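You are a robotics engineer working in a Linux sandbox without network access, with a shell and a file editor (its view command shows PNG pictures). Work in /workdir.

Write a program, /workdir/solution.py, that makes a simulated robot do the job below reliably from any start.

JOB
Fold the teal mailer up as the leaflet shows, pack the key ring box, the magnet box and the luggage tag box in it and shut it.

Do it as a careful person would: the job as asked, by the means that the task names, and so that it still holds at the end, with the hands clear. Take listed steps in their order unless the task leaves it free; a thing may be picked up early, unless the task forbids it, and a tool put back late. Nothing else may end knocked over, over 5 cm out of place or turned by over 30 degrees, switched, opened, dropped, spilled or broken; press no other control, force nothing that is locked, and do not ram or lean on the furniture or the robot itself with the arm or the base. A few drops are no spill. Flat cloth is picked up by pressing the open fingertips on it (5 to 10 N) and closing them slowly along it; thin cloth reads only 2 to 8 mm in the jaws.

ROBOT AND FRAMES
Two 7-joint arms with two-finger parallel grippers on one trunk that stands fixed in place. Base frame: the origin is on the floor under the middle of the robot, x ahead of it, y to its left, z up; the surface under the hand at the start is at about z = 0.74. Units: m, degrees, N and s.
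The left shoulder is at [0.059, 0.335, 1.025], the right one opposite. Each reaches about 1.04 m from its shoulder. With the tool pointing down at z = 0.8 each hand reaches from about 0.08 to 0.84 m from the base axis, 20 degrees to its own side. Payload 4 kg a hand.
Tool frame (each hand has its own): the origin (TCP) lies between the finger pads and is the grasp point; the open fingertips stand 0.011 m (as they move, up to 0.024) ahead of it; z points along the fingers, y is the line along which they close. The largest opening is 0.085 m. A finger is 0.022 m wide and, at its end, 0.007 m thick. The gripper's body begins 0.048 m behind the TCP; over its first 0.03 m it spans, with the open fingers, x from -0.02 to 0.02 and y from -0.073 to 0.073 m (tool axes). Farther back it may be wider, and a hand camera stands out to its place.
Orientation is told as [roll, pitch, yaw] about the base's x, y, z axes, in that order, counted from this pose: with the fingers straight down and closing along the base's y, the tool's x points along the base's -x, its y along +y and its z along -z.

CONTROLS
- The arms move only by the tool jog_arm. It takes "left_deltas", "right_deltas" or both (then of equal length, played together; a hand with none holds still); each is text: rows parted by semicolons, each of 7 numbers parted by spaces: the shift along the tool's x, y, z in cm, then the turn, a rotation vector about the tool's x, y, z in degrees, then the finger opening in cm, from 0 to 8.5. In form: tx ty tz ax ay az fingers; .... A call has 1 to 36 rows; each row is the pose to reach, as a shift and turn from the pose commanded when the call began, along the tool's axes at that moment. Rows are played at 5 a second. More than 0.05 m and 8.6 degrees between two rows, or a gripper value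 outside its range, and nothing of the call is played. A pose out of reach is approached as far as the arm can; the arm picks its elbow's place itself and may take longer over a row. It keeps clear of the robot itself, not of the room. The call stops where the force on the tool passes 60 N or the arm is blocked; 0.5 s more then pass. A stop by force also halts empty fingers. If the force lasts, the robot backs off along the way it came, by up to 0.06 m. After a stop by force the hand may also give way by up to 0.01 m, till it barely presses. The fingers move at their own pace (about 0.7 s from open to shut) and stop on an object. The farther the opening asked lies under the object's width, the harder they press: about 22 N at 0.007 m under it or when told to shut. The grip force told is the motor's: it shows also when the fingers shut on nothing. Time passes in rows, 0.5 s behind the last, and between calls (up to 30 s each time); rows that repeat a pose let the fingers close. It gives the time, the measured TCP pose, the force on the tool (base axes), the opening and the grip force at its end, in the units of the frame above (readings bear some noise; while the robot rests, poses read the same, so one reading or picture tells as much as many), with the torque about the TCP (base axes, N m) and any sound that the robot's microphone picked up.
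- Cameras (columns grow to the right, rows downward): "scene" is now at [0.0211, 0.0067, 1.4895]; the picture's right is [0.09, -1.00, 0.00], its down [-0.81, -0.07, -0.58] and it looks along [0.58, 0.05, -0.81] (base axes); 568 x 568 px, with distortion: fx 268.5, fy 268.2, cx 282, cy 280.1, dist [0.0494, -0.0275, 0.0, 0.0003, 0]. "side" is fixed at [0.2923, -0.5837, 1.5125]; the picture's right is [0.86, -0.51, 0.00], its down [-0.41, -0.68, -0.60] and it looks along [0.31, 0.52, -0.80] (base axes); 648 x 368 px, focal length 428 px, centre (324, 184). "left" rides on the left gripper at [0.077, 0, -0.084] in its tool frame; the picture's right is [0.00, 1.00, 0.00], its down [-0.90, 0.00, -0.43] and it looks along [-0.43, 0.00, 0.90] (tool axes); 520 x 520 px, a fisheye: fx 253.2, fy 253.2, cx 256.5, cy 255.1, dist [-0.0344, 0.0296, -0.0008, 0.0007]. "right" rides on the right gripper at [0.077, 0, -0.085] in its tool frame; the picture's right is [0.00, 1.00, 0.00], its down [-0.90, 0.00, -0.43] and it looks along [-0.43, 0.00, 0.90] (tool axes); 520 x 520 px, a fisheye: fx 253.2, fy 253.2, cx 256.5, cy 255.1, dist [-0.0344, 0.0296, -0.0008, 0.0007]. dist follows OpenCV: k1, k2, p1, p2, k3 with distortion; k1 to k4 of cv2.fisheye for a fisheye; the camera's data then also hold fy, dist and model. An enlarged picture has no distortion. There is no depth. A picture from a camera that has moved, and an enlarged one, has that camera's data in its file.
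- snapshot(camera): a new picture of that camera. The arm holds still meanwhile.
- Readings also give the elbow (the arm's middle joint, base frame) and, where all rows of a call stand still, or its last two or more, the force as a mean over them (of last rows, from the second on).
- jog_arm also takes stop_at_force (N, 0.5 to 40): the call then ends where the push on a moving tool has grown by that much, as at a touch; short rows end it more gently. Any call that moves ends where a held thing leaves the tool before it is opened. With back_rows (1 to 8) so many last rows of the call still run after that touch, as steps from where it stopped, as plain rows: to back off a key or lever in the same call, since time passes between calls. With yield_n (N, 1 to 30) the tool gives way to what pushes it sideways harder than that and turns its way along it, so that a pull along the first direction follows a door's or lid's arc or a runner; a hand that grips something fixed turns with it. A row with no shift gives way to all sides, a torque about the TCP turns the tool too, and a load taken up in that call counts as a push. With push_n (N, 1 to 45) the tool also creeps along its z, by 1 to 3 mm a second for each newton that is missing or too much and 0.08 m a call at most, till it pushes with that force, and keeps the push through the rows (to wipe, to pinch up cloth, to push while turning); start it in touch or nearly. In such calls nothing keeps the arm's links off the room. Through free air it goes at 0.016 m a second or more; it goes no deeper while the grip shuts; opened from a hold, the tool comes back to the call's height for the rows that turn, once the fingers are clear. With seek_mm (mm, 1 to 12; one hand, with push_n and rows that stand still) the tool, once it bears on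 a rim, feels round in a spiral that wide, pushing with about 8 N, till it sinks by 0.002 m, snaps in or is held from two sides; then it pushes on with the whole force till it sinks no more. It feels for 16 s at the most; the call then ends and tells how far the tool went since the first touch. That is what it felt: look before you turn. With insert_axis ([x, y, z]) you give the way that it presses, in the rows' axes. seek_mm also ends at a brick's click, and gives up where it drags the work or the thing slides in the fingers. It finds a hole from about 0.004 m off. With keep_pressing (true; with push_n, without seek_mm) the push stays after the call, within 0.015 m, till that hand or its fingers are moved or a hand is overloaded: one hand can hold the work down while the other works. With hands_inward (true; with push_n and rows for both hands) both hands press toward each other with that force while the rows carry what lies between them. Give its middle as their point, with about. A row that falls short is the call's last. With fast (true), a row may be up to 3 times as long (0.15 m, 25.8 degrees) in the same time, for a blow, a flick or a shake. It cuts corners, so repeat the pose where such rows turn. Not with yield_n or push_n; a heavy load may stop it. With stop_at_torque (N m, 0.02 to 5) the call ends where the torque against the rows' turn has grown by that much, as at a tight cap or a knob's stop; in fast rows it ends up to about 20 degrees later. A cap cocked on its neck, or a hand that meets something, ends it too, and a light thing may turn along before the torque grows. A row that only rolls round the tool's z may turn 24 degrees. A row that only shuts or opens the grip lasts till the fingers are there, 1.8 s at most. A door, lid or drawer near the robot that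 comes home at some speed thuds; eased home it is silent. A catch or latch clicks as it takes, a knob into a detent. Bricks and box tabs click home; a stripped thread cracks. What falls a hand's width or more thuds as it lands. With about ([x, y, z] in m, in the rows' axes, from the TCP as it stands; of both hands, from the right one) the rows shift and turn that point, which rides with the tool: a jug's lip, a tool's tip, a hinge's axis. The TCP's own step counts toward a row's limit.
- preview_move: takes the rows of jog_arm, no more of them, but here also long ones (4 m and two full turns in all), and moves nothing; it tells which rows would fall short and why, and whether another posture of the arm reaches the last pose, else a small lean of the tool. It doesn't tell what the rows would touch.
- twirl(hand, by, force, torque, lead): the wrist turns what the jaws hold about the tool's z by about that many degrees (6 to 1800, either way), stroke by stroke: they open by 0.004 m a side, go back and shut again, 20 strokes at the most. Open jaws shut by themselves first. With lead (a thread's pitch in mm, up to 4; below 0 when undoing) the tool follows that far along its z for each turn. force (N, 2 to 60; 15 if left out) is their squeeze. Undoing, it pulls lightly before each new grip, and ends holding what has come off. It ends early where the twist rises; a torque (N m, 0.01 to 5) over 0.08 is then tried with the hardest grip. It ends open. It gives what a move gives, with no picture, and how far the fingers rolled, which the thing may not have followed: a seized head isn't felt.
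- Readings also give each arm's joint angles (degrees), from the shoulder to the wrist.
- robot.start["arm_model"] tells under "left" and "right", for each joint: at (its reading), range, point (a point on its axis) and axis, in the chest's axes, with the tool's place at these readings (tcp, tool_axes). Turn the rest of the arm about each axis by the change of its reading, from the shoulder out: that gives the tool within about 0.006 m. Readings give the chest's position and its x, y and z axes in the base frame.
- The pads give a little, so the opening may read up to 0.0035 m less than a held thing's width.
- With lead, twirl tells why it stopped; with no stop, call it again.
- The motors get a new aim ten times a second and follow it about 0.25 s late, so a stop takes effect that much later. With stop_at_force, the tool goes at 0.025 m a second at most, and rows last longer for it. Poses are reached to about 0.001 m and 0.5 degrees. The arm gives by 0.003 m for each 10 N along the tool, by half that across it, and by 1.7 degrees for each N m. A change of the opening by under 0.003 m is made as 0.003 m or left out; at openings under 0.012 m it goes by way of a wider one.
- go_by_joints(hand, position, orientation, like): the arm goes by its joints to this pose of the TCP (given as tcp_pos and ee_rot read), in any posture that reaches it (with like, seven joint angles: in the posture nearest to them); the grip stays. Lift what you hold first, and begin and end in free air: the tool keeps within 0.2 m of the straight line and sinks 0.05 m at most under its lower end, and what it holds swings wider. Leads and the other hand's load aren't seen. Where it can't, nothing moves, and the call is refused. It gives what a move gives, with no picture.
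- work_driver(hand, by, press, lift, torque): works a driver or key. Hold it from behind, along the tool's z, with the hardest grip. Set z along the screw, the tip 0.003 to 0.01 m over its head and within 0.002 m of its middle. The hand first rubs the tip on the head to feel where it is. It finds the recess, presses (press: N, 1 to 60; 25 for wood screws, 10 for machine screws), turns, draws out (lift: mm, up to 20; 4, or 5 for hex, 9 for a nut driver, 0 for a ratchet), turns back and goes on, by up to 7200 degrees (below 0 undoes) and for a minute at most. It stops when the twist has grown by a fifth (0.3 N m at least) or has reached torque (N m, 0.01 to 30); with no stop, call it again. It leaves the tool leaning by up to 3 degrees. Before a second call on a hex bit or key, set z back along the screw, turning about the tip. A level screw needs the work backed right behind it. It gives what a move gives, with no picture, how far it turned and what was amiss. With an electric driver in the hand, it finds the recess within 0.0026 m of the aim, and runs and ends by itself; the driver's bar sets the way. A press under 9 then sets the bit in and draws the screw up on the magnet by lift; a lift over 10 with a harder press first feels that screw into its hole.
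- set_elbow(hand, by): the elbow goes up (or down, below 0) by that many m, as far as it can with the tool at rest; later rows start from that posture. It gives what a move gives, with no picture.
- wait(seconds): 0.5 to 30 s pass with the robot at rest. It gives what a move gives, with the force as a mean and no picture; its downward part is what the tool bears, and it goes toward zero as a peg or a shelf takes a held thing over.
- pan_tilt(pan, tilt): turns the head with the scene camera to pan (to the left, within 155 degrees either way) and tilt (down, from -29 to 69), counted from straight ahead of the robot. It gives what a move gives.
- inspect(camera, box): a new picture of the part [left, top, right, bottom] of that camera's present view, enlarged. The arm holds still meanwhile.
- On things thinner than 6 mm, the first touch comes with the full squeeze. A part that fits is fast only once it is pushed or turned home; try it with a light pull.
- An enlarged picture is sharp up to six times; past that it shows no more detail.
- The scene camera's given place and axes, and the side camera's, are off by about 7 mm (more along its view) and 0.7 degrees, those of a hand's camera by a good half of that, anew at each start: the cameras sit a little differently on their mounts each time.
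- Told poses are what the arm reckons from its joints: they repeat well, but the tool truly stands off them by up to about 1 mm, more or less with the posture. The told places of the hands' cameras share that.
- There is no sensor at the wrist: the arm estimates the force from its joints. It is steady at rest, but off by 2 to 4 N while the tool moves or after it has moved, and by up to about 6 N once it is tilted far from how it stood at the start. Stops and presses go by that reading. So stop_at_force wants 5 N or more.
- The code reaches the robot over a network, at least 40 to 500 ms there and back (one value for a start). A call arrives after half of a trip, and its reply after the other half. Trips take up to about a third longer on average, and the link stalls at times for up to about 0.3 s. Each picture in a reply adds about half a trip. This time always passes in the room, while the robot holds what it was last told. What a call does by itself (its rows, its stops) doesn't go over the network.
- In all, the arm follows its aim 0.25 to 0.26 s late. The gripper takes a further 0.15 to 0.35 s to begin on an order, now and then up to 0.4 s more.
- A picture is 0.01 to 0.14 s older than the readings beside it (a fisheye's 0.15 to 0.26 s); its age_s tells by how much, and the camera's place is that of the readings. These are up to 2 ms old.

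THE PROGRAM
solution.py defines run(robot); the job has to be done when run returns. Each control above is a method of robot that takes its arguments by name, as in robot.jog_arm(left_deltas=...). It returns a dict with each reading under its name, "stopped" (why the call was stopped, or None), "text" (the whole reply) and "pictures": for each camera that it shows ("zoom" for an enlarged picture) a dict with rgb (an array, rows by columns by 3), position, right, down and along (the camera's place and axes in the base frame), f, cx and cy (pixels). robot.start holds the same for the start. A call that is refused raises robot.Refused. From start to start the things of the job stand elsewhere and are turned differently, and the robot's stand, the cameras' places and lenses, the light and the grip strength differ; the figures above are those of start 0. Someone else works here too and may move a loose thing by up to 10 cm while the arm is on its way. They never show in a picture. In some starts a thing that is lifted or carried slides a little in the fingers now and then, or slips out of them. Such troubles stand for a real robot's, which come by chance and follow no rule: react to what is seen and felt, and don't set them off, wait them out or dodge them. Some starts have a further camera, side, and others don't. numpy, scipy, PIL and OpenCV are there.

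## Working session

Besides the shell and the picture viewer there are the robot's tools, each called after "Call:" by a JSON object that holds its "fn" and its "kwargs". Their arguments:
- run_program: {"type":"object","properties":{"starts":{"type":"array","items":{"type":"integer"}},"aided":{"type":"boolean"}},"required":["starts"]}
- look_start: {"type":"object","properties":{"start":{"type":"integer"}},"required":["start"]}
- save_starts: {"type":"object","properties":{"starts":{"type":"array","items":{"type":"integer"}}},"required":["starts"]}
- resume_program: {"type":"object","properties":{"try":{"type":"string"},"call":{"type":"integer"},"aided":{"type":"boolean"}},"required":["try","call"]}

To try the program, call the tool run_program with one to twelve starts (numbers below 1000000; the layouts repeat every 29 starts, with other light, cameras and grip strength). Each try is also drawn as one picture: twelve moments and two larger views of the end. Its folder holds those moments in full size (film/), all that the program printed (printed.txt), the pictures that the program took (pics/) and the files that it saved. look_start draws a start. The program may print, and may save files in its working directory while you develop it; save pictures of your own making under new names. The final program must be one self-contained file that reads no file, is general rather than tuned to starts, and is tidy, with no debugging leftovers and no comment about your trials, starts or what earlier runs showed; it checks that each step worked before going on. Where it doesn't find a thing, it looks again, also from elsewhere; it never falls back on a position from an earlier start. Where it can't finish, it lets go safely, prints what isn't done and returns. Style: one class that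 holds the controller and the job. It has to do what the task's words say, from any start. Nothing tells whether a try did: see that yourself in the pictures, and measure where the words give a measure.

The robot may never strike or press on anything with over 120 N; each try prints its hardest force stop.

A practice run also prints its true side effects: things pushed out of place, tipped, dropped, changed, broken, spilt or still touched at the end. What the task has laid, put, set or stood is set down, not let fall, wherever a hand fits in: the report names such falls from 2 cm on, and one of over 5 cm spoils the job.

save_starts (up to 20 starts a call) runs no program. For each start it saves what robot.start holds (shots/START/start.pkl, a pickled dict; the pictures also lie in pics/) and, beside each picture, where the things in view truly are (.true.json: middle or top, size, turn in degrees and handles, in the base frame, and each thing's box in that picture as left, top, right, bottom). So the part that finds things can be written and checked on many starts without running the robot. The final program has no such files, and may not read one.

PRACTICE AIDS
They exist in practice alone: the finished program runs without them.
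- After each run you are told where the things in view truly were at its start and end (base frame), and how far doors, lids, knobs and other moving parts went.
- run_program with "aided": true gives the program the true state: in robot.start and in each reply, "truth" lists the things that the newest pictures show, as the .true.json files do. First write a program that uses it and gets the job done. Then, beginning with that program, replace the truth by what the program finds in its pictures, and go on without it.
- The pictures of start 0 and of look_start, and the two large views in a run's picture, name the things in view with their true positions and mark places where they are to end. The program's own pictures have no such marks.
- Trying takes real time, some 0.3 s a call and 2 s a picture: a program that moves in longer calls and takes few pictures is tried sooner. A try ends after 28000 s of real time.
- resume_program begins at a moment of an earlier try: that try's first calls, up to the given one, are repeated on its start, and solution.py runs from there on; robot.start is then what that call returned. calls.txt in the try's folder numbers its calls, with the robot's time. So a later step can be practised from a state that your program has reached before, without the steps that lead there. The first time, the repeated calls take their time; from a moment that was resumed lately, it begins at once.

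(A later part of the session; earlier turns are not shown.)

```bash
cd /workdir && cat src/7_finish.py src/5_prepare.py
```

```text
    # ------------------------------------------------------------------ packing

    def lies_inside(self, hand, name):
        """Whether the hand's camera sees the box on the pile in the mailer, clear of the wings' and the flap's way."""
        self.move(hand, self.pose(hand, (150, -40, 170), 230, opening=85), self.pose(hand, (0, 10, 150), 270, (0, -10), 85))
        self.call('wait', seconds=0.5)
        seen = self.spot_box(self.snapshot(hand), name, self.place[0] + np.arange(-75.0, 75, 1.5),
                             self.place[1] + np.arange(-140.0, 140, 1.5), 3 + BOX_HEIGHT * (len(self.packed) + 1))
        self.move(hand, self.pose(hand, (190, -40, 170), 230, opening=85))
        self.go_home(hand)
        if seen is None:
            return False
        corners = np.array([(-1, -1, 0), (-1, 1, 0), (1, -1, 0), (1, 1, 0)]) * [*BOXES[name], 0] / 2
        x, y, _ = self.local(corners @ turn(z=seen[2]).T + [*seen[:2], TABLE]).T
        self.note('corners', x.min(), x.max(), y.min(), y.max())
        return np.abs(x).max() < 84 and -46 < y.min() and y.max() < 54

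    def pack(self, name):
        """Carries a box into the mailer and sets it down on the floor or on the box before it."""
        self.move_tray()
        if name in self.handled and self.lies_inside('right', name):
            self.packed.append(name)
            return
        grip = self.pick(name, PACKING_LEANS)
        self.handled.add(name)
        hand, width, level = grip.hand, BOXES[name][0], 3 + BOX_HEIGHT * len(self.packed)

        def over(x, y, height):
            return self.carried(self.point(SIDE[hand] * x, y, 0), height, self.place[2] + 270)

        self.move(hand, self.carried(self.boxes[name], 25, grip.camera),
                  self.carried(self.boxes[name], 30, 110 * SIDE[hand]), over(210, -20, 30), step=30)
        self.check_grip()
        self.look()
        self.call('wait', seconds=0.5)
        place, axes, _ = self.measured(hand)
        grasp = place + axes @ self.tips(width) + (BOX_HEIGHT - grip.height) * UP
        turned = turn(z=self.place[2] + self.boxes[name][2] - grip.camera - 90)
        top, turned, match = self.fit_box(self.snapshot(hand), name, grasp, turned, (1, 5, 3, 4, 0.5, 1))
        slid = (top - grasp) @ self.axes if match > 0.6 else np.zeros(3)
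        self.note('in hand', name, slid, match, np.degrees(np.arccos(turned[2, 2])))
        y = 2 - slid[1]
        self.move(hand, over(170, y, 80), over(0, y, 80), over(0, y, 70), step=30)
        self.check_grip()
        self.touch(hand, over(0, y, level - 8), 7)
        if self.tips_now(hand)[2] > level + grip.height + 8:
            raise self.Trouble(f'the {name} caught on something')
        self.jaws(hand, width + 14)
        self.carrying = None
        self.rise(hand, 140 - level)
        if not self.lies_inside(hand, name):
            raise self.Trouble(f'the {name} does not lie in the mailer as it should')
        self.packed.append(name)

    # ------------------------------------------------------------------ shutting

    def hold_wall(self):
        if not self.pressing['left']:
            self.move_tray()
            self.move('left', self.pose('left', (170, 0, 150), 180, (35, 0), 60))
        self.hold('left', lambda z: self.pose('left', (99.7 + 0.6 * max(z - 75, 0), 0, z), 180, (35, 0), 60, (5, 0, 0)),
                  25, top=66, hover=120)

    def fold_wing(self, hand):
        other, crease = OTHER[hand], f'{hand} wing'

        def holding(z, opening):
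            return self.pose(other, (40 + 0.21 * (z - 160), 55.5, z), 180, (12, 0), opening)

        def pose(angle):
            spot = np.array([87 + 34 * cos(angle), 54 - 34 * sin(angle), 116])
            return self.against(hand, spot, np.array([sin(angle), cos(angle), 0]), WING_POSTURES, angle)

        def sweep(angle, seconds):
            rows = [pose(a) for a in np.linspace(-24, angle, 31)]
            self.move(other, self.pose(other, (190, 20, 270), 200, (12, 0), 50), holding(255, 50), holding(160, 50))
            self.move(other, *[holding(160, 0)] * 6)
            self.move(hand, (rows[0][0] + self.axes @ [90 * SIDE[hand], 0, 40], *rows[0][1:]), rows[0])
            self.move(hand, *rows, step=8)
            self.call('wait', seconds=seconds)
            self.move(hand, *rows[:14:-1], self.pose(hand, (220, -40, 150), 270, (20, 0)), step=12)
            self.go_home(hand)
            self.move(other, *[holding(160, 40)] * 3, holding(255, 40), self.pose(other, (190, 20, 270), 200, (12, 0), 40))
            self.go_home(other)

        self.move_tray()
        self.look({'lid': (-20, 20), crease: (-6, 110)})
        if self.folds[crease] < 83:
            self.overfold(crease, sweep, 155, 165, 83, 88)

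    def on_flap(self, lid, flap, opening=0, depth=20):
        """The right hand's pose that grips the flap from its free edge, at these angles of lid and flap."""
        spot = (20, 51.5 - 99.8 * sin(lid) - depth * sin(lid + flap), 64.6 + 99.8 * cos(lid) + depth * cos(lid + flap))
        return self.tips_at(spot, turn(x=lid + flap) @ self.upright(180), opening)

    def astride(self, lid, flap, lean=None):
        """The right hand's pose with one open finger on the flap's back and the other on the lid."""
        corner = np.array([51.5 - 99.8 * sin(lid), 64.6 + 99.8 * cos(lid)])
        along, off_flap = np.array([-sin(lid + flap), cos(lid + flap)]), np.array([cos(lid + flap), sin(lid + flap)])
        for lean in np.arange(-30, 80, 0.25) if lean is None else [lean]:
            across, up = np.array([cos(lean), sin(lean)]), np.array([-sin(lean), cos(lean)])
            thickness = -min(0, -6.3 * across @ off_flap, (7 * up - 13 * across) @ off_flap)
            tip = corner + 32 * along + (1.5 + thickness) * off_flap
            if (tip + 45 * across - corner) @ [cos(lid), sin(lid)] >= 1.5:
                break
        return self.pose('right', (25, *tip), 180, (0, -lean), 45, (0, -22.5, 0))

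    def on_lid(self, lid, back, lean=0):
        length = 99.8 - back
        spot = (25, 51.5 - length * sin(lid) + 1.5 * cos(lid), 64.6 + length * cos(lid) + 1.5 * sin(lid))
        return self.pose('right', spot, 180, (0, -lean), 45, (0, 22.5, 0))

    def fold_flap(self):
        self.hold_wall()
        self.look({'lid': (-30, 20), 'flap': (-6, 110)})
        self.move('right', self.pose('right', (190, 20, 280), 180, (10, 0), 45), self.on_flap(0, 0, 45, 80),
                  self.on_flap(0, 0, 45))
        self.move('right', *[self.on_flap(0, 0)] * 6)
        self.move('right', *[self.on_flap(*key) for key in self.blend([(0, 0), (-25, 70), (-45, 135)], 29)])
        self.call('wait', seconds=6)
        self.move('right', *[self.on_flap(*key) for key in self.blend([(-45, 135), (-15, 80)], 15)])
        self.move('right', *[self.on_flap(-15, 80, 40)] * 4, self.on_flap(-15, 80, 40, 68),
                  self.pose('right', (20, -5, 230), 180, (0, -45), 45), self.pose('right', (200, -20, 260), 180, (0, 0), 45))
        self.go_home('right')
        self.folds.update(lid=-16.0, flap=78.0)
        self.look({'lid': (-40, 20), 'flap': (30, 110)})
        self.check_fold('flap', 55)

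    def shut_lid(self):
        self.hold_wall()
        self.move('right', self.pose('right', (200, 20, 260), 180, (0, 0), 45),
                  self.pose('right', (25, 50, 230), 180, (0, -20), 45))
        self.move('right', *[self.astride(*key) for key in self.blend([(-18, 50, 15), (-8, 85, 20), (15, 105, 15)], 13)],
                  self.astride(25, 111, 10))
        self.move('right', *[self.astride(*key) for key in self.blend([(35, 116), (55, 116), (68, 110)], 17)], step=12)
        self.move('right', self.on_lid(70, 35, 5), self.on_lid(74, 20), self.on_lid(80, 18), self.on_lid(85, 18), step=6)
        self.touch('right', self.on_lid(100, 18))
        self.press('right', 12, [self.aim['right']] * 8)
        self.go_home('right')
        self.go_home('left')
        self.folds.update(lid=90.0, flap=90.0)
        self.call('wait', seconds=5)
        self.look({'lid': (30, 96)})
        self.check_fold('lid', 85)

    # ------------------------------------------------------------------ the job

    def note(self, *what):
        pass

    def insist(self, what, step, *arguments):
        """Runs a step, and again from free air if it does not work; tells whether it is done."""
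        for attempt in range(4):
            try:
                if attempt:
                    self.let_go()
                step(*arguments)
                return True
            except self.Trouble as trouble:
                self.note('TROUBLE', trouble)
                print(f'While trying to {what}: {trouble}.')
        return False

    def steps(self):
        yield 'survey the table', self.survey
        for name in BOXES:
            yield f'find the {name}', self.find_box, name
        for name in BOXES:
            yield f'set the {name} aside', self.park, name
        yield 'slide the blank into reach', self.slide_blank
        yield 'crease the back wall', self.crease_back
        yield 'crease the front wall', self.crease_front
        yield 'stand the back wall up', self.stand_wall, 'back wall', self.sweep_back_wall
        yield 'stand the front wall up', self.stand_wall, 'front wall', self.sweep_front_wall
        yield 'move the mailer out', self.move_tray, 12
        for hand in ('right', 'left'):
            for end in ('back', 'front'):
                yield f'fold the {hand} {end} ear in', self.fold_ear, hand, end
        for hand in ('left', 'right'):
            yield f'raise the {hand} side wall', self.crease_side, hand
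        yield 'square the walls', self.square_walls
        for hand in ('right', 'left'):
            yield f'roll the {hand} side wall in', self.roll_side, hand
        for name in BOXES:
            yield f'pack the {name}', self.pack, name
        for hand in ('right', 'left'):
            yield f'fold the {hand} wing in', self.fold_wing, hand
        yield 'fold the flap', self.fold_flap
        yield 'shut the lid', self.shut_lid

    def run(self):
        steps = list(self.steps())
        for index, step in enumerate(steps):
            if not self.insist(*step):
                self.insist('let go', self.let_go)
                print('Not done: ' + ', '.join(what for what, *_ in steps[index:]) + '.')
                return
        print('The mailer is folded, packed and shut.')


def run(robot):
    MailerJob(robot).run()

    # ------------------------------------------------------------------ looking and making room

    def look(self, scans=None):
        """Updates the mailer's place and its loose creases; scans gives the range of those that may be far off."""
        scans = dict(scans or {})
        self.loose += [crease for crease in scans if crease not in self.loose]
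        if 'back wall' in self.loose:
            back = abs(self.folds['back wall'])
            scans = {'back wall': (back - 15 if back > 60 else -back - 9, back + 12), **scans}
        scans = {crease: np.arange(low, high + 1, 3.0) for crease, (low, high) in scans.items()}
        before, expected = self.place.copy(), dict(self.folds)
        for wider in (0, 30, 180):
            if wider:
                self.place, self.folds = before.copy(), dict(expected)
                self.search(self.snapshot('scene'), before[2] + np.arange(-wider, wider + 1, 5))
            view = self.close_up(np.vstack(self.outlines()))
            for reaches in ((12, 6), (4, 2.5)):
                self.fit([view], reaches=reaches)
                for crease, angles in scans.items():
                    self.scan(view, crease, angles)
            self.fit([view], self.loose, reaches=(8, 4, 2.5))
            if self.agreement(view) > 0.6:
                self.place[2] = SQUARE + wrap(self.place[2] - SQUARE)
                return np.linalg.norm((self.place - before)[:2]) + 2 * abs(wrap(self.place[2] - before[2]))
        self.place, self.folds = before, expected
        raise self.Trouble('the mailer is not in sight')

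    def survey(self):
        """Finds the blank, the table and the boxes, and learns how the cameras sit on their mounts."""
        for hand in HANDS:
            self.go_home(hand)
        self.call('pan_tilt', pan=0, tilt=55)
        self.overview = self.snapshot('scene')
        self.search(self.overview, np.arange(0, 360, 6))
        self.fit([self.overview], reaches=(4, 2))
        self.survey_table()
        self.look()
        views = [self.close_up(np.vstack(self.outlines()))]
        middle = self.point(0, 35, 0)
        for hand in HANDS:
            for camera, height in ((10, 150), (90, 300), (170, 150)):
                place = [np.clip(middle[0], 400, self.far - 220), np.clip(middle[1], -60, 60), TABLE + height]
                self.move(hand, (np.array(place), self.upright(SIDE[hand] * camera), 85))
                self.call('wait', seconds=0.5)
                views.append(self.snapshot(hand))
            self.go_home(hand)
        if self.look() > 2:
            raise self.Trouble('the blank was moved meanwhile')
        self.fit(views, cameras=list(self.mounts), reaches=(16, 16, 8, 4, 2, 2))
        if min(self.agreement(view) for view in views) < 0.5:
            raise self.Trouble('the cameras do not agree')
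        self.overview = self.snapshot('scene')
        self.survey_table()

    def find_box(self, name):
        """Looks for a box on the table with the head camera, then from above with the hands' cameras."""
        xs, ys = np.arange(self.edge - 50, self.far + 200, 3), np.arange(-800.0, 800, 3)
        found = self.spot_box(self.snapshot('scene'), name, xs, ys)
        for hand, y in (('left', 380), ('right', -380), ('left', 100), ('right', -100)):
            if found is None:
                self.move(hand, (np.array([self.edge + 200, y, TABLE + 330]), self.upright(90 * SIDE[hand]), 85))
                self.call('wait', seconds=0.5)
                found = self.spot_box(self.snapshot(hand), name, xs, ys)
                self.go_home(hand)
        if found is None:
            raise self.Trouble(f'the {name} is not in sight')
        self.boxes[name] = found

    def grip_pose(self, box, height, camera, lean, opening):
        """The pose with the fingertips at a height on both sides of a box, leaning toward the hand's camera."""
        axes = turn(z=camera) @ turn(y=lean) @ self.upright(0)
        return np.array([*box[:2], TABLE + height]) - axes @ self.tips(opening), axes, opening

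    def grip_for(self, box, leans):
        """A hand, a camera bearing and a lean with which a box can be reached, or None."""
        hand = 'left' if box[1] > STATION_Y else 'right'
        inward, shoulder = 90 * SIDE[hand], np.array([59, -335 * SIDE[hand], 1025])
        bearings = sorted((inward + wrap(box[2] + end - inward) for end in (90, 270)), key=lambda b: abs(b - inward))
        for lean in leans:
            for camera in bearings:
                place, axes, _ = self.grip_pose(box, 4, camera, lean, 50)
                if abs(camera - inward) < 115 and 265 < np.linalg.norm(place - 310 * axes[:, 2] - shoulder) < 680:
                    return hand, camera, lean
        return None

    def pick(self, name, leans):
        """Takes a box by its long sides, after a last look from close by."""
        width = BOXES[name][0]
        self.find_box(name)
        for _ in range(4):
            box = self.boxes[name]
            grip = self.grip_for(box, leans)
            if grip is None:
                raise self.Trouble(f'the {name} is out of reach')
            hand, camera, lean = grip
            self.move(hand, self.grip_pose(box, 200, 90 * SIDE[hand], 0, 85), self.grip_pose(box, 70, camera, lean, 85))
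            self.call('wait', seconds=0.5)
            around = np.arange(-170.0, 170, 2)
            seen = self.spot_box(self.snapshot(hand), name, box[0] + around, box[1] + around)
            if seen is None:
                raise self.Trouble(f'the {name} is gone')
            self.boxes[name] = seen
            if np.linalg.norm((seen - box)[:2]) < 12 and abs(wrap(seen[2] - box[2])) < 8:
                break
        else:
            raise self.Trouble(f'the {name} keeps moving')
        grip = Grip(name, hand, camera + wrap(seen[2] - box[2]), lean, 3 + 11 * abs(sin(lean)))
        self.move(hand, self.grip_pose(seen, 30, grip.camera, lean, width + 22))
        if self.move(hand, self.grip_pose(seen, grip.height, grip.camera, lean, width + 22), step=5, stop_at_force=12):
            raise self.Trouble(f'a finger came down on the {name}')
        self.move(hand, *[self.grip_pose(seen, grip.height, grip.camera, lean, width + 6)] * 3)
        self.carrying = grip
        self.move(hand, *[self.carried(seen, 0, grip.camera)] * 5)
        self.check_grip()
        return grip

    def carried(self, xy, height, camera):
        """The pose that has the underside of the box in the jaws at this height over the table."""
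        grip, width = self.carrying, BOXES[self.carrying.name][0]
        return *self.grip_pose(xy, grip.height + height, camera, grip.lean, width)[:2], width - 6

    def check_grip(self):
        name, hand = self.carrying[:2]
        if abs(self.measured(hand)[2] - BOXES[name][0] + 1) > 3.5:
            self.carrying = None
            raise self.Trouble(f'the {name} is not in the jaws')

    def set_down(self, xy, camera):
        """Sets the box in the jaws down on the table."""
        name, hand = self.carrying[:2]
        self.move(hand, self.carried(xy, 15, camera), step=25)
        self.check_grip()
        self.move(hand, self.carried(xy, 0, camera), step=4, stop_at_force=8)
        self.jaws(hand, BOXES[name][0] + 20)
        self.carrying = None
        self.go_home(hand)

    def in_the_way(self, xy):
        """Whether a box here would lie in the blank's path or under the hands' work."""
        rim = self.rim(self.point(0, 0, 500))[0][:, :2]
        swept = np.vstack(np.linspace(rim, rim + self.turning_place() - self.point(0, 35, 0)[:2], 8))
        return abs(xy[1] - STATION_Y) < 355 or np.min(np.linalg.norm(swept - xy, axis=1)) < 65

    def parking_place(self, name):
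        """The nearest bare place for a box that is out of the way and easy to reach."""
        box, others = self.boxes[name], [box for other, box in self.boxes.items() if other != name]
        side = np.sign(box[1] - STATION_Y)
        spots = [np.array([x, STATION_Y + side * y, 0]) for x in np.arange(self.edge + 70, self.far - 70, 15)
                 for y in range(365, 520, 15)]
        for spot in sorted(spots, key=lambda spot: np.linalg.norm((spot - box)[:2])):
            if (spot[1] < self.left_edge - 110 and self.grip_for(spot, PACKING_LEANS) and not self.in_the_way(spot[:2])
                    and all(np.linalg.norm((spot - other)[:2]) > 115 for other in others)):
                return spot
        raise self.Trouble(f'there is no room for the {name}')

    def park(self, name):
        """Sets a box aside if it is in the way or cannot be packed from where it lies."""
        self.find_box(name)
        if not self.in_the_way(self.boxes[name][:2]) and self.grip_for(self.boxes[name], PACKING_LEANS):
            return
        self.parking_place(name)
        grip = self.pick(name, (0, -10, 10, -20, 20, -30, 30))
        spot, inward = self.parking_place(name), 90 * SIDE[grip.hand]
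        self.move(grip.hand, self.carried(self.boxes[name], 25, grip.camera), self.carried(spot, 25, inward), step=25)
        self.set_down(spot, inward)
        self.boxes[name] = spot

    def turning_place(self):
        return np.array([min(self.far - 255, 550), STATION_Y])

    def hold(self, hand, pose_at, force, top=3, hover=110):
        """Presses down on the right spot of the mailer; pose_at gives the hand's pose for a height of the fingertips."""
        for _ in range(6):
            if self.pressing[hand]:
                self.look()
                if np.linalg.norm((self.measured(hand)[0] - pose_at(top)[0])[:2]) < 6:
                    return
                self.rise(hand, 12)
            else:
                self.move(hand, pose_at(hover))
                if self.look() > 8:
                    continue
            self.move(hand, pose_at(top + 9))
            self.touch(hand, pose_at(top - 8))
            self.press(hand, force)
        raise self.Trouble(f'the {hand} hand does not get hold of the mailer')

    def shift_blank(self, goal):
        """Drags the blank under one pressing hand until its middle lies at the goal."""
        hand = 'left' if self.point(0, 35, 0)[1] > STATION_Y else 'right'
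        self.hold(hand, lambda z: self.tips_at((0, 35, z), self.upright(90 * SIDE[hand] - self.place[2]), 60), 15)
        for _ in range(4):
            shift = np.r_[goal - self.point(0, 35, 0)[:2], 0]
            if np.linalg.norm(shift) < 4 or np.linalg.norm(self.tips_now(hand)[:2] - [0, 35]) > 45:
                break
            place, axes, opening = self.aim[hand]
            self.press(hand, 15, [(place + shift, axes, opening)], step=8)
            self.place = self.place + 0.85 * shift
            self.look()
        self.go_home(hand)

    def turn_blank(self, swing):
        """Turns the blank about its middle between the pressing fingertips of both hands."""
        for hand in HANDS:
            def pose_at(z):
                bearing = -swing / 2 - self.place[2]
                return self.tips_at(turn(z=bearing) @ [0, -115 * SIDE[hand], z] + [0, 35, 0], self.upright(bearing))
            self.hold(hand, pose_at, 15)
        middle = (self.aim['left'][0] + self.aim['right'][0]) / 2
        turns = [turn(z=angle) for angle in np.linspace(0, swing, int(abs(swing) / 3) + 3)[1:]]
        rows = {hand: [(middle + by @ (place - middle), by @ axes, 0) for by in turns]
                for hand, (place, axes, _) in self.aim.items()}
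        self.call('jog_arm', push_n=15, **{hand + '_deltas': self.deltas(hand, rows[hand]) for hand in HANDS})
        self.place = np.array([*(middle - turn(z=0.8 * swing) @ (middle - self.point(0, 0, 0)))[:2], self.place[2] + 0.8 * swing])
        for hand in HANDS:
            self.aim[hand] = (*self.measured(hand)[:2], 0)
            self.pressing[hand] = True
        for hand in HANDS:
            self.rise(hand, 60)
        for hand in HANDS:
            place, axes, _ = self.aim[hand]
            self.move(hand, (place + [0, -150 * SIDE[hand], 150], axes, 0))
            self.go_home(hand)

    def slide_blank(self):
        """Turns the blank to face the robot and slides it to where the hands reach all round it."""
        x = self.edge + 140 if self.edge + 140 <= 440 else min(self.edge + 95, 440)
        for _ in range(12):
            self.look()
            swing = SQUARE - self.place[2]
            goal = self.turning_place() if abs(swing) > 3 else np.array([x + 35, STATION_Y])
            if np.linalg.norm(self.point(0, 35, 0)[:2] - goal) > (20 if abs(swing) > 3 else 6):
                self.shift_blank(goal)
            elif abs(swing) > 3:
                self.turn_blank(np.clip(1.2 * swing, -92, 92))
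            else:
                return
        raise self.Trouble('the blank does not follow the hands')
```

```bash
cd /workdir && cat src/2_see.py src/3_boxes.py
```

```text
    # ------------------------------------------------------------------ pictures

    def prepare(self, picture, camera):
        """A picture with its camera's data and the channels that the eyes work on.

        'rgb' is balanced so that the table is white. 'evidence' is 1 on faces of the card, -1 off them
        and 0 where an arm or the leaflet's teal print leaves it open.
        """
        rgb = cv2.GaussianBlur(np.float32(picture['rgb']), (0, 0), 0.7)
        view = dict(picture, camera=camera, rgb=rgb, position=1000 * np.array(picture['position']),
                    axes=np.array([picture['right'], picture['down'], picture['along']]))
        if camera not in self.whites:
            patch = self.from_above(view, 'rgb', np.arange(370, 620, 10), np.arange(-450, 450, 10)).reshape(-1, 3)
            self.whites[camera] = np.median(patch[patch[:, 0] >= np.nanmedian(patch[:, 0])], axis=0)
        rgb /= self.whites[camera]
        teal = (rgb[..., 1] + rgb[..., 2]) / 2 - rgb[..., 0]
        is_teal = rgb[..., 1:].min(2) > 1.35 * rgb[..., 0] + 0.01
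        arms, prints = np.zeros((2, *teal.shape), np.uint8)
        if camera == 'scene':
            balls = self.arm_balls()
            depths = np.maximum((balls[:, :3] - view['position']) @ view['axes'][2], 50)
            for pixel, radius in zip(self.project(view, balls[:, :3]), 1.1 * view['f'] * balls[:, 3] / depths):
                cv2.circle(arms, [int(v) for v in pixel], int(radius), 1, -1)
            for outline in self.prints:
                cv2.fillPoly(prints, [np.int32(self.project(view, outline))], 1)
        unbroken = teal / np.maximum(cv2.morphologyEx(teal, cv2.MORPH_CLOSE, np.ones((7, 7), np.uint8)), 0.01)
        evidence = np.where(is_teal, np.clip((unbroken - 0.65) / 0.2, -1, 1), -1)
        evidence[np.where(evidence > 0, prints, arms) > 0] = 0
        return dict(view, teal=teal, is_teal=np.float32(is_teal), evidence=np.float32(evidence), arms=np.float32(arms))

    def arm_balls(self):
        """Balls (middle and radius) that cover both forearms and hands."""
        balls = []
        for hand in HANDS:
            place, axes, opening = self.measured(hand)
            tool = [(0, 0, z, 46) for z in range(-90, -320, -20)] + [(80, 0, -103, 28), (-42, 0, -104, 28)]
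            for sign in (-1, 1):
                tool += [(55, 25 * sign, -157, 32), (0, 42 * sign, -70, 32), (0, sign * (opening / 2 + 14), -35, 27),
                         (0, sign * (opening / 2 + 5), -8, 18), (0, sign * (opening / 2 + 3), 12, 15)]
            balls += [(*(place + axes @ ball[:3]), ball[3]) for ball in tool]
            elbow = 1000 * np.array(self.reading[hand + '_elbow'])
            balls += [(*middle, 55) for middle in np.linspace(place - 310 * axes[:, 2], elbow, 14)]
        return np.array(balls)

    def eye(self, view):
        return view['position'] + self.mounts[view['camera']][:3] @ view['axes']

    def project(self, view, points):
        local = (points - self.eye(view)) @ view['axes'].T @ turn(*self.mounts[view['camera']][3:])
        across, depth, k = local[..., :2], local[..., 2:], view.get('dist')
        radius = np.linalg.norm(across, axis=-1, keepdims=True) + 1e-9
        if k is not None and view['model'] == 'fisheye':
            angle = np.arctan2(radius, depth)
            reach = angle * np.polyval([*k[::-1], 1], angle ** 2)
        else:
            reach = np.minimum(radius / np.maximum(depth, 1), 2.0)
            if k is not None:
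                reach = reach * np.polyval([k[4], k[1], k[0], 1], reach ** 2)
        return across / radius * reach * [view['f'], view.get('fy', view['f'])] + [view['cx'], view['cy']]

    @staticmethod
    def sample(image, pixels):
        """The image's values at an array of pixels; NaN outside the picture."""
        grid = pixels.reshape(-1, pixels.shape[-2], 2).astype(np.float32)
        values = cv2.remap(image, grid, None, cv2.INTER_LINEAR, borderValue=(np.nan,) * 3)
        return values.reshape(pixels.shape[:-1] + image.shape[2:])

    def from_above(self, view, channel, xs, ys, height=0):
        """A channel laid out on a level plane; the rows follow xs and the columns ys."""
        grid = np.stack(np.broadcast_arrays(xs[:, None], ys[None], TABLE + height), -1)
        return self.sample(view[channel], self.project(view, grid))

    def snapshot(self, camera):
        return self.prepare(self.robot.snapshot(camera=camera)['pictures'][camera], camera)

    def close_up(self, points, margin=25):
        """An enlarged picture of the head camera that holds these points."""
        pixels = self.project(self.overview, points)
        rows, columns = self.overview['teal'].shape
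        half = min(np.ptp(pixels, axis=0).max() / 2 + margin, rows / 2 - 1)
        middle = np.clip((pixels.min(0) + pixels.max(0)) / 2, half, [columns - 1 - half, rows - 1 - half])
        box = [int(v) for v in (*(middle - half), *(middle + half))]
        return self.prepare(self.robot.inspect(camera='scene', box=box)['pictures']['zoom'], 'scene')

    # ------------------------------------------------------------------ the mailer's model

    def build_model(self):
        """The panels, a map of the flat blank and points along every panel's rim."""
        self.panels = dict(MIDDLE_PANELS)
        for side, sign in SIDE.items():
            for name, (parent, pivot, axis, outline) in RIGHT_PANELS.items():
                self.panels[f'{side} {name}'] = (
                    f'{side} {parent}' if parent in RIGHT_PANELS else parent, (sign * pivot[0], 0), (0, sign * axis[1]),
                    [(sign * x, y) for x, y in outline][::sign])
        self.folds = dict.fromkeys(self.panels, 0.0)
        self.chart = np.zeros((600, 600), np.uint8)
        rim = []
        for index, (_, _, _, outline) in enumerate(self.panels.values()):
            corners = np.array(outline, float)
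            cv2.fillPoly(self.chart, [np.int32(16 * (corners + 300))], index + 1, shift=4)
            for a, b in zip(corners, np.roll(corners, -1, 0)):
                count, along = int(np.linalg.norm(b - a) / 5), unit(b - a)
                rim += [(index, *(a + (b - a) * (k + 0.5) / count), along[1], -along[0]) for k in range(count)]
        rim = np.array(rim)
        self.rim_panel = rim[:, 0].astype(int)
        self.rim_points = np.c_[rim[:, 1:3], np.full(len(rim), 1.5)]
        self.rim_outward = np.c_[rim[:, 3:], np.zeros(len(rim))]
        self.rim_is_cut = self.charted(self.rim_points + 1.5 * self.rim_outward) == 0

    def charted(self, points):
        cells = np.clip(np.round(points[..., :2]) + 300, 0, 599).astype(int)
        return self.chart[cells[..., 1], cells[..., 0]]

    @property
    def axes(self):
        return turn(z=self.place[2])

    def point(self, x, y, z):
        """A point of the mailer's frame in the base frame."""
        return np.array([*self.place[:2], TABLE]) + self.axes @ [x, y, z]

    def local(self, points):
        return (points - self.point(0, 0, 0)) @ self.axes

    def frames(self):
        """Each panel's rotation and shift from the flat blank to the base frame.

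        A back crease below zero stands for the blank that has rocked onto its back wall and lifts its floor.
        """
        frames, back = {None: (self.axes, self.point(0, 0, 0))}, self.folds['back wall']
        folds = {**self.folds, 'floor': max(-back, 0), 'back wall': abs(back)}
        for name, (parent, pivot, axis, _) in self.panels.items():
            fold, pivot = turn(*np.multiply(axis, folds[name])), np.array([*pivot, 1.5])
            rotation, shift = frames[parent]
            frames[name] = rotation @ fold, shift + rotation @ (pivot - fold @ pivot)
        return [np.array([frames[name][part] for name in self.panels]) for part in (0, 1)]

    def rim(self, eye):
        """The rim points on the faces turned to the eye, with their outward and facing directions."""
        rotations, shifts = (part[self.rim_panel] for part in self.frames())
        points = np.einsum('nij,nj->ni', rotations, self.rim_points) + shifts
        facing = rotations[:, :, 2] * np.sign(np.sum(rotations[:, :, 2] * (eye - points), 1, keepdims=True))
        return points + 1.5 * facing, np.einsum('nij,nj->ni', rotations, self.rim_outward), facing

    def card_ahead(self, eye, points):
        """How far before each point (behind it, if negative) the line of sight first meets card."""
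        rays, first = unit(points - eye), np.full(len(points), 1e6)
        for index, (rotation, shift) in enumerate(zip(*self.frames())):
            start, way = (eye - shift) @ rotation, rays @ rotation
            length = (1.5 - start[2]) / (way[:, 2] + 1e-9)
            hit = (self.charted(start + length[:, None] * way) == index + 1) & (length > 0)
            first[hit] = np.minimum(first, length)[hit]
        return np.linalg.norm(points - eye, axis=1) - first

    def contour(self, view):
        """Where teal should end in this view: rim indices, pixels and outward directions."""
        eye = self.eye(view)
        points, outward, facing = self.rim(eye)
        sight = unit(eye - points)
        slant = np.sum(sight * facing, 1, keepdims=True)
        along = np.cross(outward, facing)
        away = np.cross(sight, along)
        away = unit(away * np.sign(np.sum(away * outward, 1, keepdims=True)))
        shown = (self.card_ahead(eye, points - 3 * outward) < 0) & (self.card_ahead(eye, points + 2 * away) < 4)
        clear = self.card_ahead(eye, points + 4 * away) < -1e4
        cut_shows = self.rim_is_cut & (np.sum(sight * outward, 1) > 0.35)
        chosen = np.flatnonzero(shown & (clear | cut_shows) & (slant[:, 0] > 0.08))
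        pixels = self.project(view, points[chosen])
        tangents = unit(self.project(view, (points + along)[chosen]) - pixels)
        normals = tangents[:, ::-1] * [1, -1]
        normals *= np.sign(np.sum(normals * (self.project(view, (points + away)[chosen]) - pixels), 1, keepdims=True))
        return chosen, pixels, normals

    def find_edges(self, image, pixels, normals, reach):
        """The offset along each normal at which the image falls most steeply, and that fall."""
        offsets = np.arange(-reach - 1, reach + 1.1, 0.5)
        line = pixels[:, None] + offsets[:, None] * normals[:, None]
        beside = normals[:, None, ::-1] * [1, -1]
        profile = sum(self.sample(image, line + k * beside) for k in (-1.5, 0, 1.5)) / 3
        fall = np.nan_to_num(profile[:, :-4] - profile[:, 4:])
        offsets = offsets[2:-2]
        best = np.argmax(fall * np.exp(-0.5 * (offsets / reach) ** 2), 1)
        rows, inner = np.arange(len(best)), np.clip(best, 1, len(offsets) - 2)
        before, peak, after = (fall[rows, inner + k] for k in (-1, 0, 1))
        shift = np.clip((after - before) / np.maximum(4 * peak - 2 * before - 2 * after, 1e-6), -1, 1)
        return offsets[inner] + shift / 2, peak

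    def fit(self, views, creases=(), cameras=(), reaches=(10, 5, 2.5)):
        """Moves the model (and the cameras' mounts) until its contour lies on the pictures' edges."""
        def assign(values):
            self.place = values[:3].copy()
            self.folds.update(zip(creases, values[3:]))
            self.mounts.update(zip(cameras, values[3 + len(creases):].reshape(-1, 6).copy()))

        def misses(values):
            assign(values)
            gaps = [np.sum((self.project(view, self.rim(self.eye(view))[0][chosen]) - pixels) * normals, 1)
                    for view, chosen, pixels, normals in matches]
            gaps = np.concatenate(gaps)
            return np.r_[np.sign(gaps) * np.sqrt(np.log1p((4 * gaps / reach) ** 2)), (values - expected) / leeway]

        values = np.r_[self.place, [self.folds[c] for c in creases], [v for c in cameras for v in self.mounts[c]]]
        expected = np.r_[values[:3 + len(creases)], np.zeros(6 * len(cameras))]
        leeway = np.r_[10, 10, 5, [10] * len(creases), [4, 4, 4, 0.4, 0.4, 0.4] * len(cameras)]
        for reach in reaches:
            matches = []
            for view in views:
                chosen, pixels, normals = self.contour(view)
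                offsets, fall = self.find_edges(view['teal'], pixels, normals, reach)
                pixels = pixels + offsets[:, None] * normals
                good = (fall > 0.03) & (self.sample(view['is_teal'], pixels - 2.5 * normals) > 0.5)
                matches.append((view, chosen[good], pixels[good], normals[good]))
            values = least_squares(misses, values, x_scale=leeway, max_nfev=8).x
            assign(values)

    def outlines(self):
        return [np.c_[outline, np.full(len(outline), 1.5)] @ rotation.T + shift
                for (_, _, _, outline), rotation, shift in zip(self.panels.values(), *self.frames())]

    def drawn(self, view):
        """The pixels that the card's faces should fill; its cut edges are left out."""
        mask, eye = np.zeros(view['teal'].shape, np.uint8), self.eye(view)
        for corners in self.outlines():
            cv2.fillPoly(mask, [np.int32(16 * self.project(view, corners))], 1, shift=4)
        points, outward, facing = self.rim(eye)
        cut = self.rim_is_cut & (np.sum(unit(eye - points) * outward, 1) > 0.35)
        cut &= self.card_ahead(eye, points - 1.5 * facing) < 3
        along = 3 * np.cross(outward, facing)
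        strips = np.stack([points - along, points + along, points + along - 2 * facing, points - along - 2 * facing], 1)
        for strip in np.int32(16 * self.project(view, strips[cut] - 0.5 * facing[cut, None])):
            cv2.fillConvexPoly(mask, strip, 0, shift=4)
        return mask > 0

    def agreement(self, view):
        """The share of the model's contour, where no arm hides it, that lies on an edge of the teal."""
        _, pixels, normals = self.contour(view)
        fall = self.find_edges(view['teal'], pixels, normals, 2)[1]
        on_edge = (fall > 0.03) & (self.sample(view['is_teal'], pixels - 3.5 * normals) > 0.5)
        return on_edge.sum() / max(np.sum(on_edge | (self.sample(view['arms'], pixels) < 0.5)), 40)

    def scan(self, view, crease, angles):
        """Sets a crease to the angle that the view bears out best."""
        scores = []
        for angle in angles:
            self.folds[crease] = angle
            scores.append(view['evidence'][self.drawn(view)].sum())
        self.folds[crease] = float(angles[np.argmax(scores)])

    def search(self, view, yaws, cell=4):
        """Sets the model to the place on the table where its shape covers the teal best."""
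        xs, ys = np.arange(-100.0, 1150, cell), np.arange(-900.0, 900, cell)
        evidence = np.nan_to_num(self.from_above(view, 'evidence', xs, ys))
        eye, best, size = self.eye(view), (-np.inf, self.place), 800 // cell + 1
        for yaw in yaws:
            self.place = np.r_[self.place[:2], yaw]
            shape = np.zeros((size, size), np.float32)
            for corners in self.outlines():
                shadow = eye + (corners - eye) * (TABLE - eye[2]) / (corners[:, 2:] - eye[2])
                cv2.fillPoly(shape, [np.int32(np.round((shadow[:, 1::-1] - self.place[1::-1]) / cell) + size // 2)], 1)
            scores = cv2.filter2D(evidence, -1, shape)
            row, column = np.unravel_index(np.argmax(scores), scores.shape)
            if scores[row, column] > best[0]:
                best = scores[row, column], np.array([xs[row], ys[column], yaw])
        self.place = best[1]

    # ------------------------------------------------------------------ the table and the boxes

    def survey_table(self):
        """Finds the table's front and left edges and the leaflet, whose print is teal too."""
        view = self.overview
        xs, ys = np.arange(170.0, 1300, 2), np.arange(-600.0, 800, 2)
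        rgb = self.from_above(view, 'rgb', xs, ys)
        blue = np.clip(rgb[:120, np.abs(ys) < 400, 2], 0, 0.75)
        self.edge = xs[3 + np.argmax(np.nanmedian(blue[6:] - blue[:-6], axis=1))]
        self.far = self.edge + 450
        grey = rgb[(xs > self.edge + 60) & (xs < self.edge + 300)].mean(2)
        dip = np.nan_to_num(grey[:, :-14] - grey[:, 14:])
        self.left_edge = ys[14 + np.argmax(np.median(dip, axis=0) * (ys[14:] > 450))]
        printed = (self.from_above(view, 'is_teal', xs, ys) > 0.5) & (xs[:, None] > self.far)
        printed &= ~(self.from_above(dict(view, card=np.float32(self.drawn(view))), 'card', xs, ys) > 0)
        count, patches, sizes, _ = cv2.connectedComponentsWithStats(
            cv2.morphologyEx(np.uint8(printed), cv2.MORPH_OPEN, np.ones((7, 7), np.uint8)))
        self.prints = []
        for patch in range(1, count):
            grown = cv2.dilate(np.uint8(patches == patch), np.ones((7, 7), np.uint8))
            hull = cv2.convexHull(cv2.findNonZero(grown))[:, 0]
            self.prints.append(np.c_[xs[hull[:, 1]], ys[hull[:, 0]], np.full(len(hull), TABLE)])

    @staticmethod
    def label(name, across, along):
        """The colours of a box's top at these places on it."""
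        (width, length), (card, bands, (x, y, radius)) = BOXES[name], LABELS[name]
        colours = np.broadcast_to(np.float32(card), (*across.shape, 3))
        inset = np.minimum(0.4 * width - abs(across), along + 0.14 * length)
        layers = [(np.minimum(inset, top - along), colour) for top, colour in bands]
        layers.append((radius - np.hypot(across - x, along - y), (118, 114, 110)))
        for reach, line in ((0.4, 0.245), (0.24, 0.385)):
            layers.append((np.minimum(reach * width - abs(across), 1.8 - abs(along + line * length)),
                           0.65 * np.float32(card)))
        for depth, colour in layers:
            share = np.clip(0.5 + depth / 3, 0, 1)[..., None]
            colours = colours * (1 - share) + share * colour
        return np.float32(colours / 100)

    def search_box(self, view, name, xs, ys, height=BOX_HEIGHT):
        """The places (x, y, yaw) on a level grid that look most like the box's top, best first."""
        rgb = np.nan_to_num(self.from_above(view, 'rgb', xs, ys, height))
        cell, (width, length) = xs[1] - xs[0], BOXES[name]
        half = int(50 / cell)
        dx, dy = np.mgrid[-half:half + 1, -half:half + 1] * cell
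        grey, square = rgb.mean(2), (rgb ** 2).mean(2)
        best, best_yaw = np.zeros((2, len(xs), len(ys)))
        for yaw in range(0, 360, 10):
            across, along = dx * cos(yaw) + dy * sin(yaw), dy * cos(yaw) - dx * sin(yaw)
            inside = np.float32((abs(across) < width / 2 - 1) & (abs(along) < length / 2 - 1))
            pattern = self.label(name, across, along)
            pattern = (pattern - pattern[inside > 0].mean()) * inside[..., None]
            mean, power = (cv2.filter2D(image, -1, inside / inside.sum()) for image in (grey, square))
            spread = np.sqrt(3 * inside.sum() * (np.maximum(power - mean ** 2, 0) + 0.002))
            match = sum(cv2.filter2D(rgb[..., k], -1, pattern[..., k]) for k in range(3))
            match /= spread * np.linalg.norm(pattern)
            best_yaw[match > best] = yaw
            best = np.maximum(best, match)
        rows, columns = np.nonzero((best == cv2.dilate(best, np.ones((half, half)))) & (best > 0.4))
        return [np.array([xs[rows[k]], ys[columns[k]], best_yaw[rows[k], columns[k]]])
                for k in np.argsort(-best[rows, columns])[:4]]

    def fit_box(self, view, name, middle, axes, leeway):
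        """Refines the middle and the axes of a box's top; the third result tells how well it matches."""
        width, length = BOXES[name]
        across, along = np.meshgrid(np.arange(2.5 - width / 2, width / 2 - 2, 1.5),
                                    np.arange(2.5 - length / 2, length / 2 - 2, 1.5))
        spots, pattern = np.dstack([across, along, 0 * across]), self.label(name, across, along)
        pattern = (pattern - pattern.mean()) / pattern.std()
        pixel = np.linalg.norm(middle - view['position']) / view['f']

        def moved(change):
            return middle + axes @ change[:3], axes @ turn(*change[3:])

        def seen(change):
            place, turned = moved(change)
            colours = np.nan_to_num(self.sample(image, self.project(view, place + spots @ turned.T)))
            return (colours - colours.mean()) / (colours.std() + 1e-6)

        def misses(steps):
            return np.r_[(seen(steps * leeway) - pattern).ravel(), steps]

        def slopes(steps):
            return np.transpose([(misses(steps + d) - misses(steps - d)) / 0.2 for d in 0.1 * np.eye(6)])

        steps, leeway = np.zeros(6), np.array(leeway, float)
        for blur in (3.0, 1.0):
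            image = cv2.GaussianBlur(view['rgb'], (0, 0), blur / pixel)
            steps = least_squares(misses, steps, slopes, loss='soft_l1', f_scale=0.5, max_nfev=15).x
        return *moved(steps * leeway), float(np.mean(seen(steps * leeway) * pattern))

    def spot_box(self, view, name, xs, ys, height=BOX_HEIGHT):
        """The box's place (x, y, yaw) within a level grid, or None where the view does not show it."""
        for x, y, yaw in self.search_box(view, name, xs, ys, height):
            middle, axes, match = self.fit_box(view, name, np.array([x, y, TABLE + height]), turn(z=yaw),
                                               (4, 4, 0, 0, 0, 5))
            self.last_match = match
            if match > 0.75:
                return np.array([*middle[:2], np.degrees(np.arctan2(axes[1, 0], axes[0, 0]))])
        return None
```

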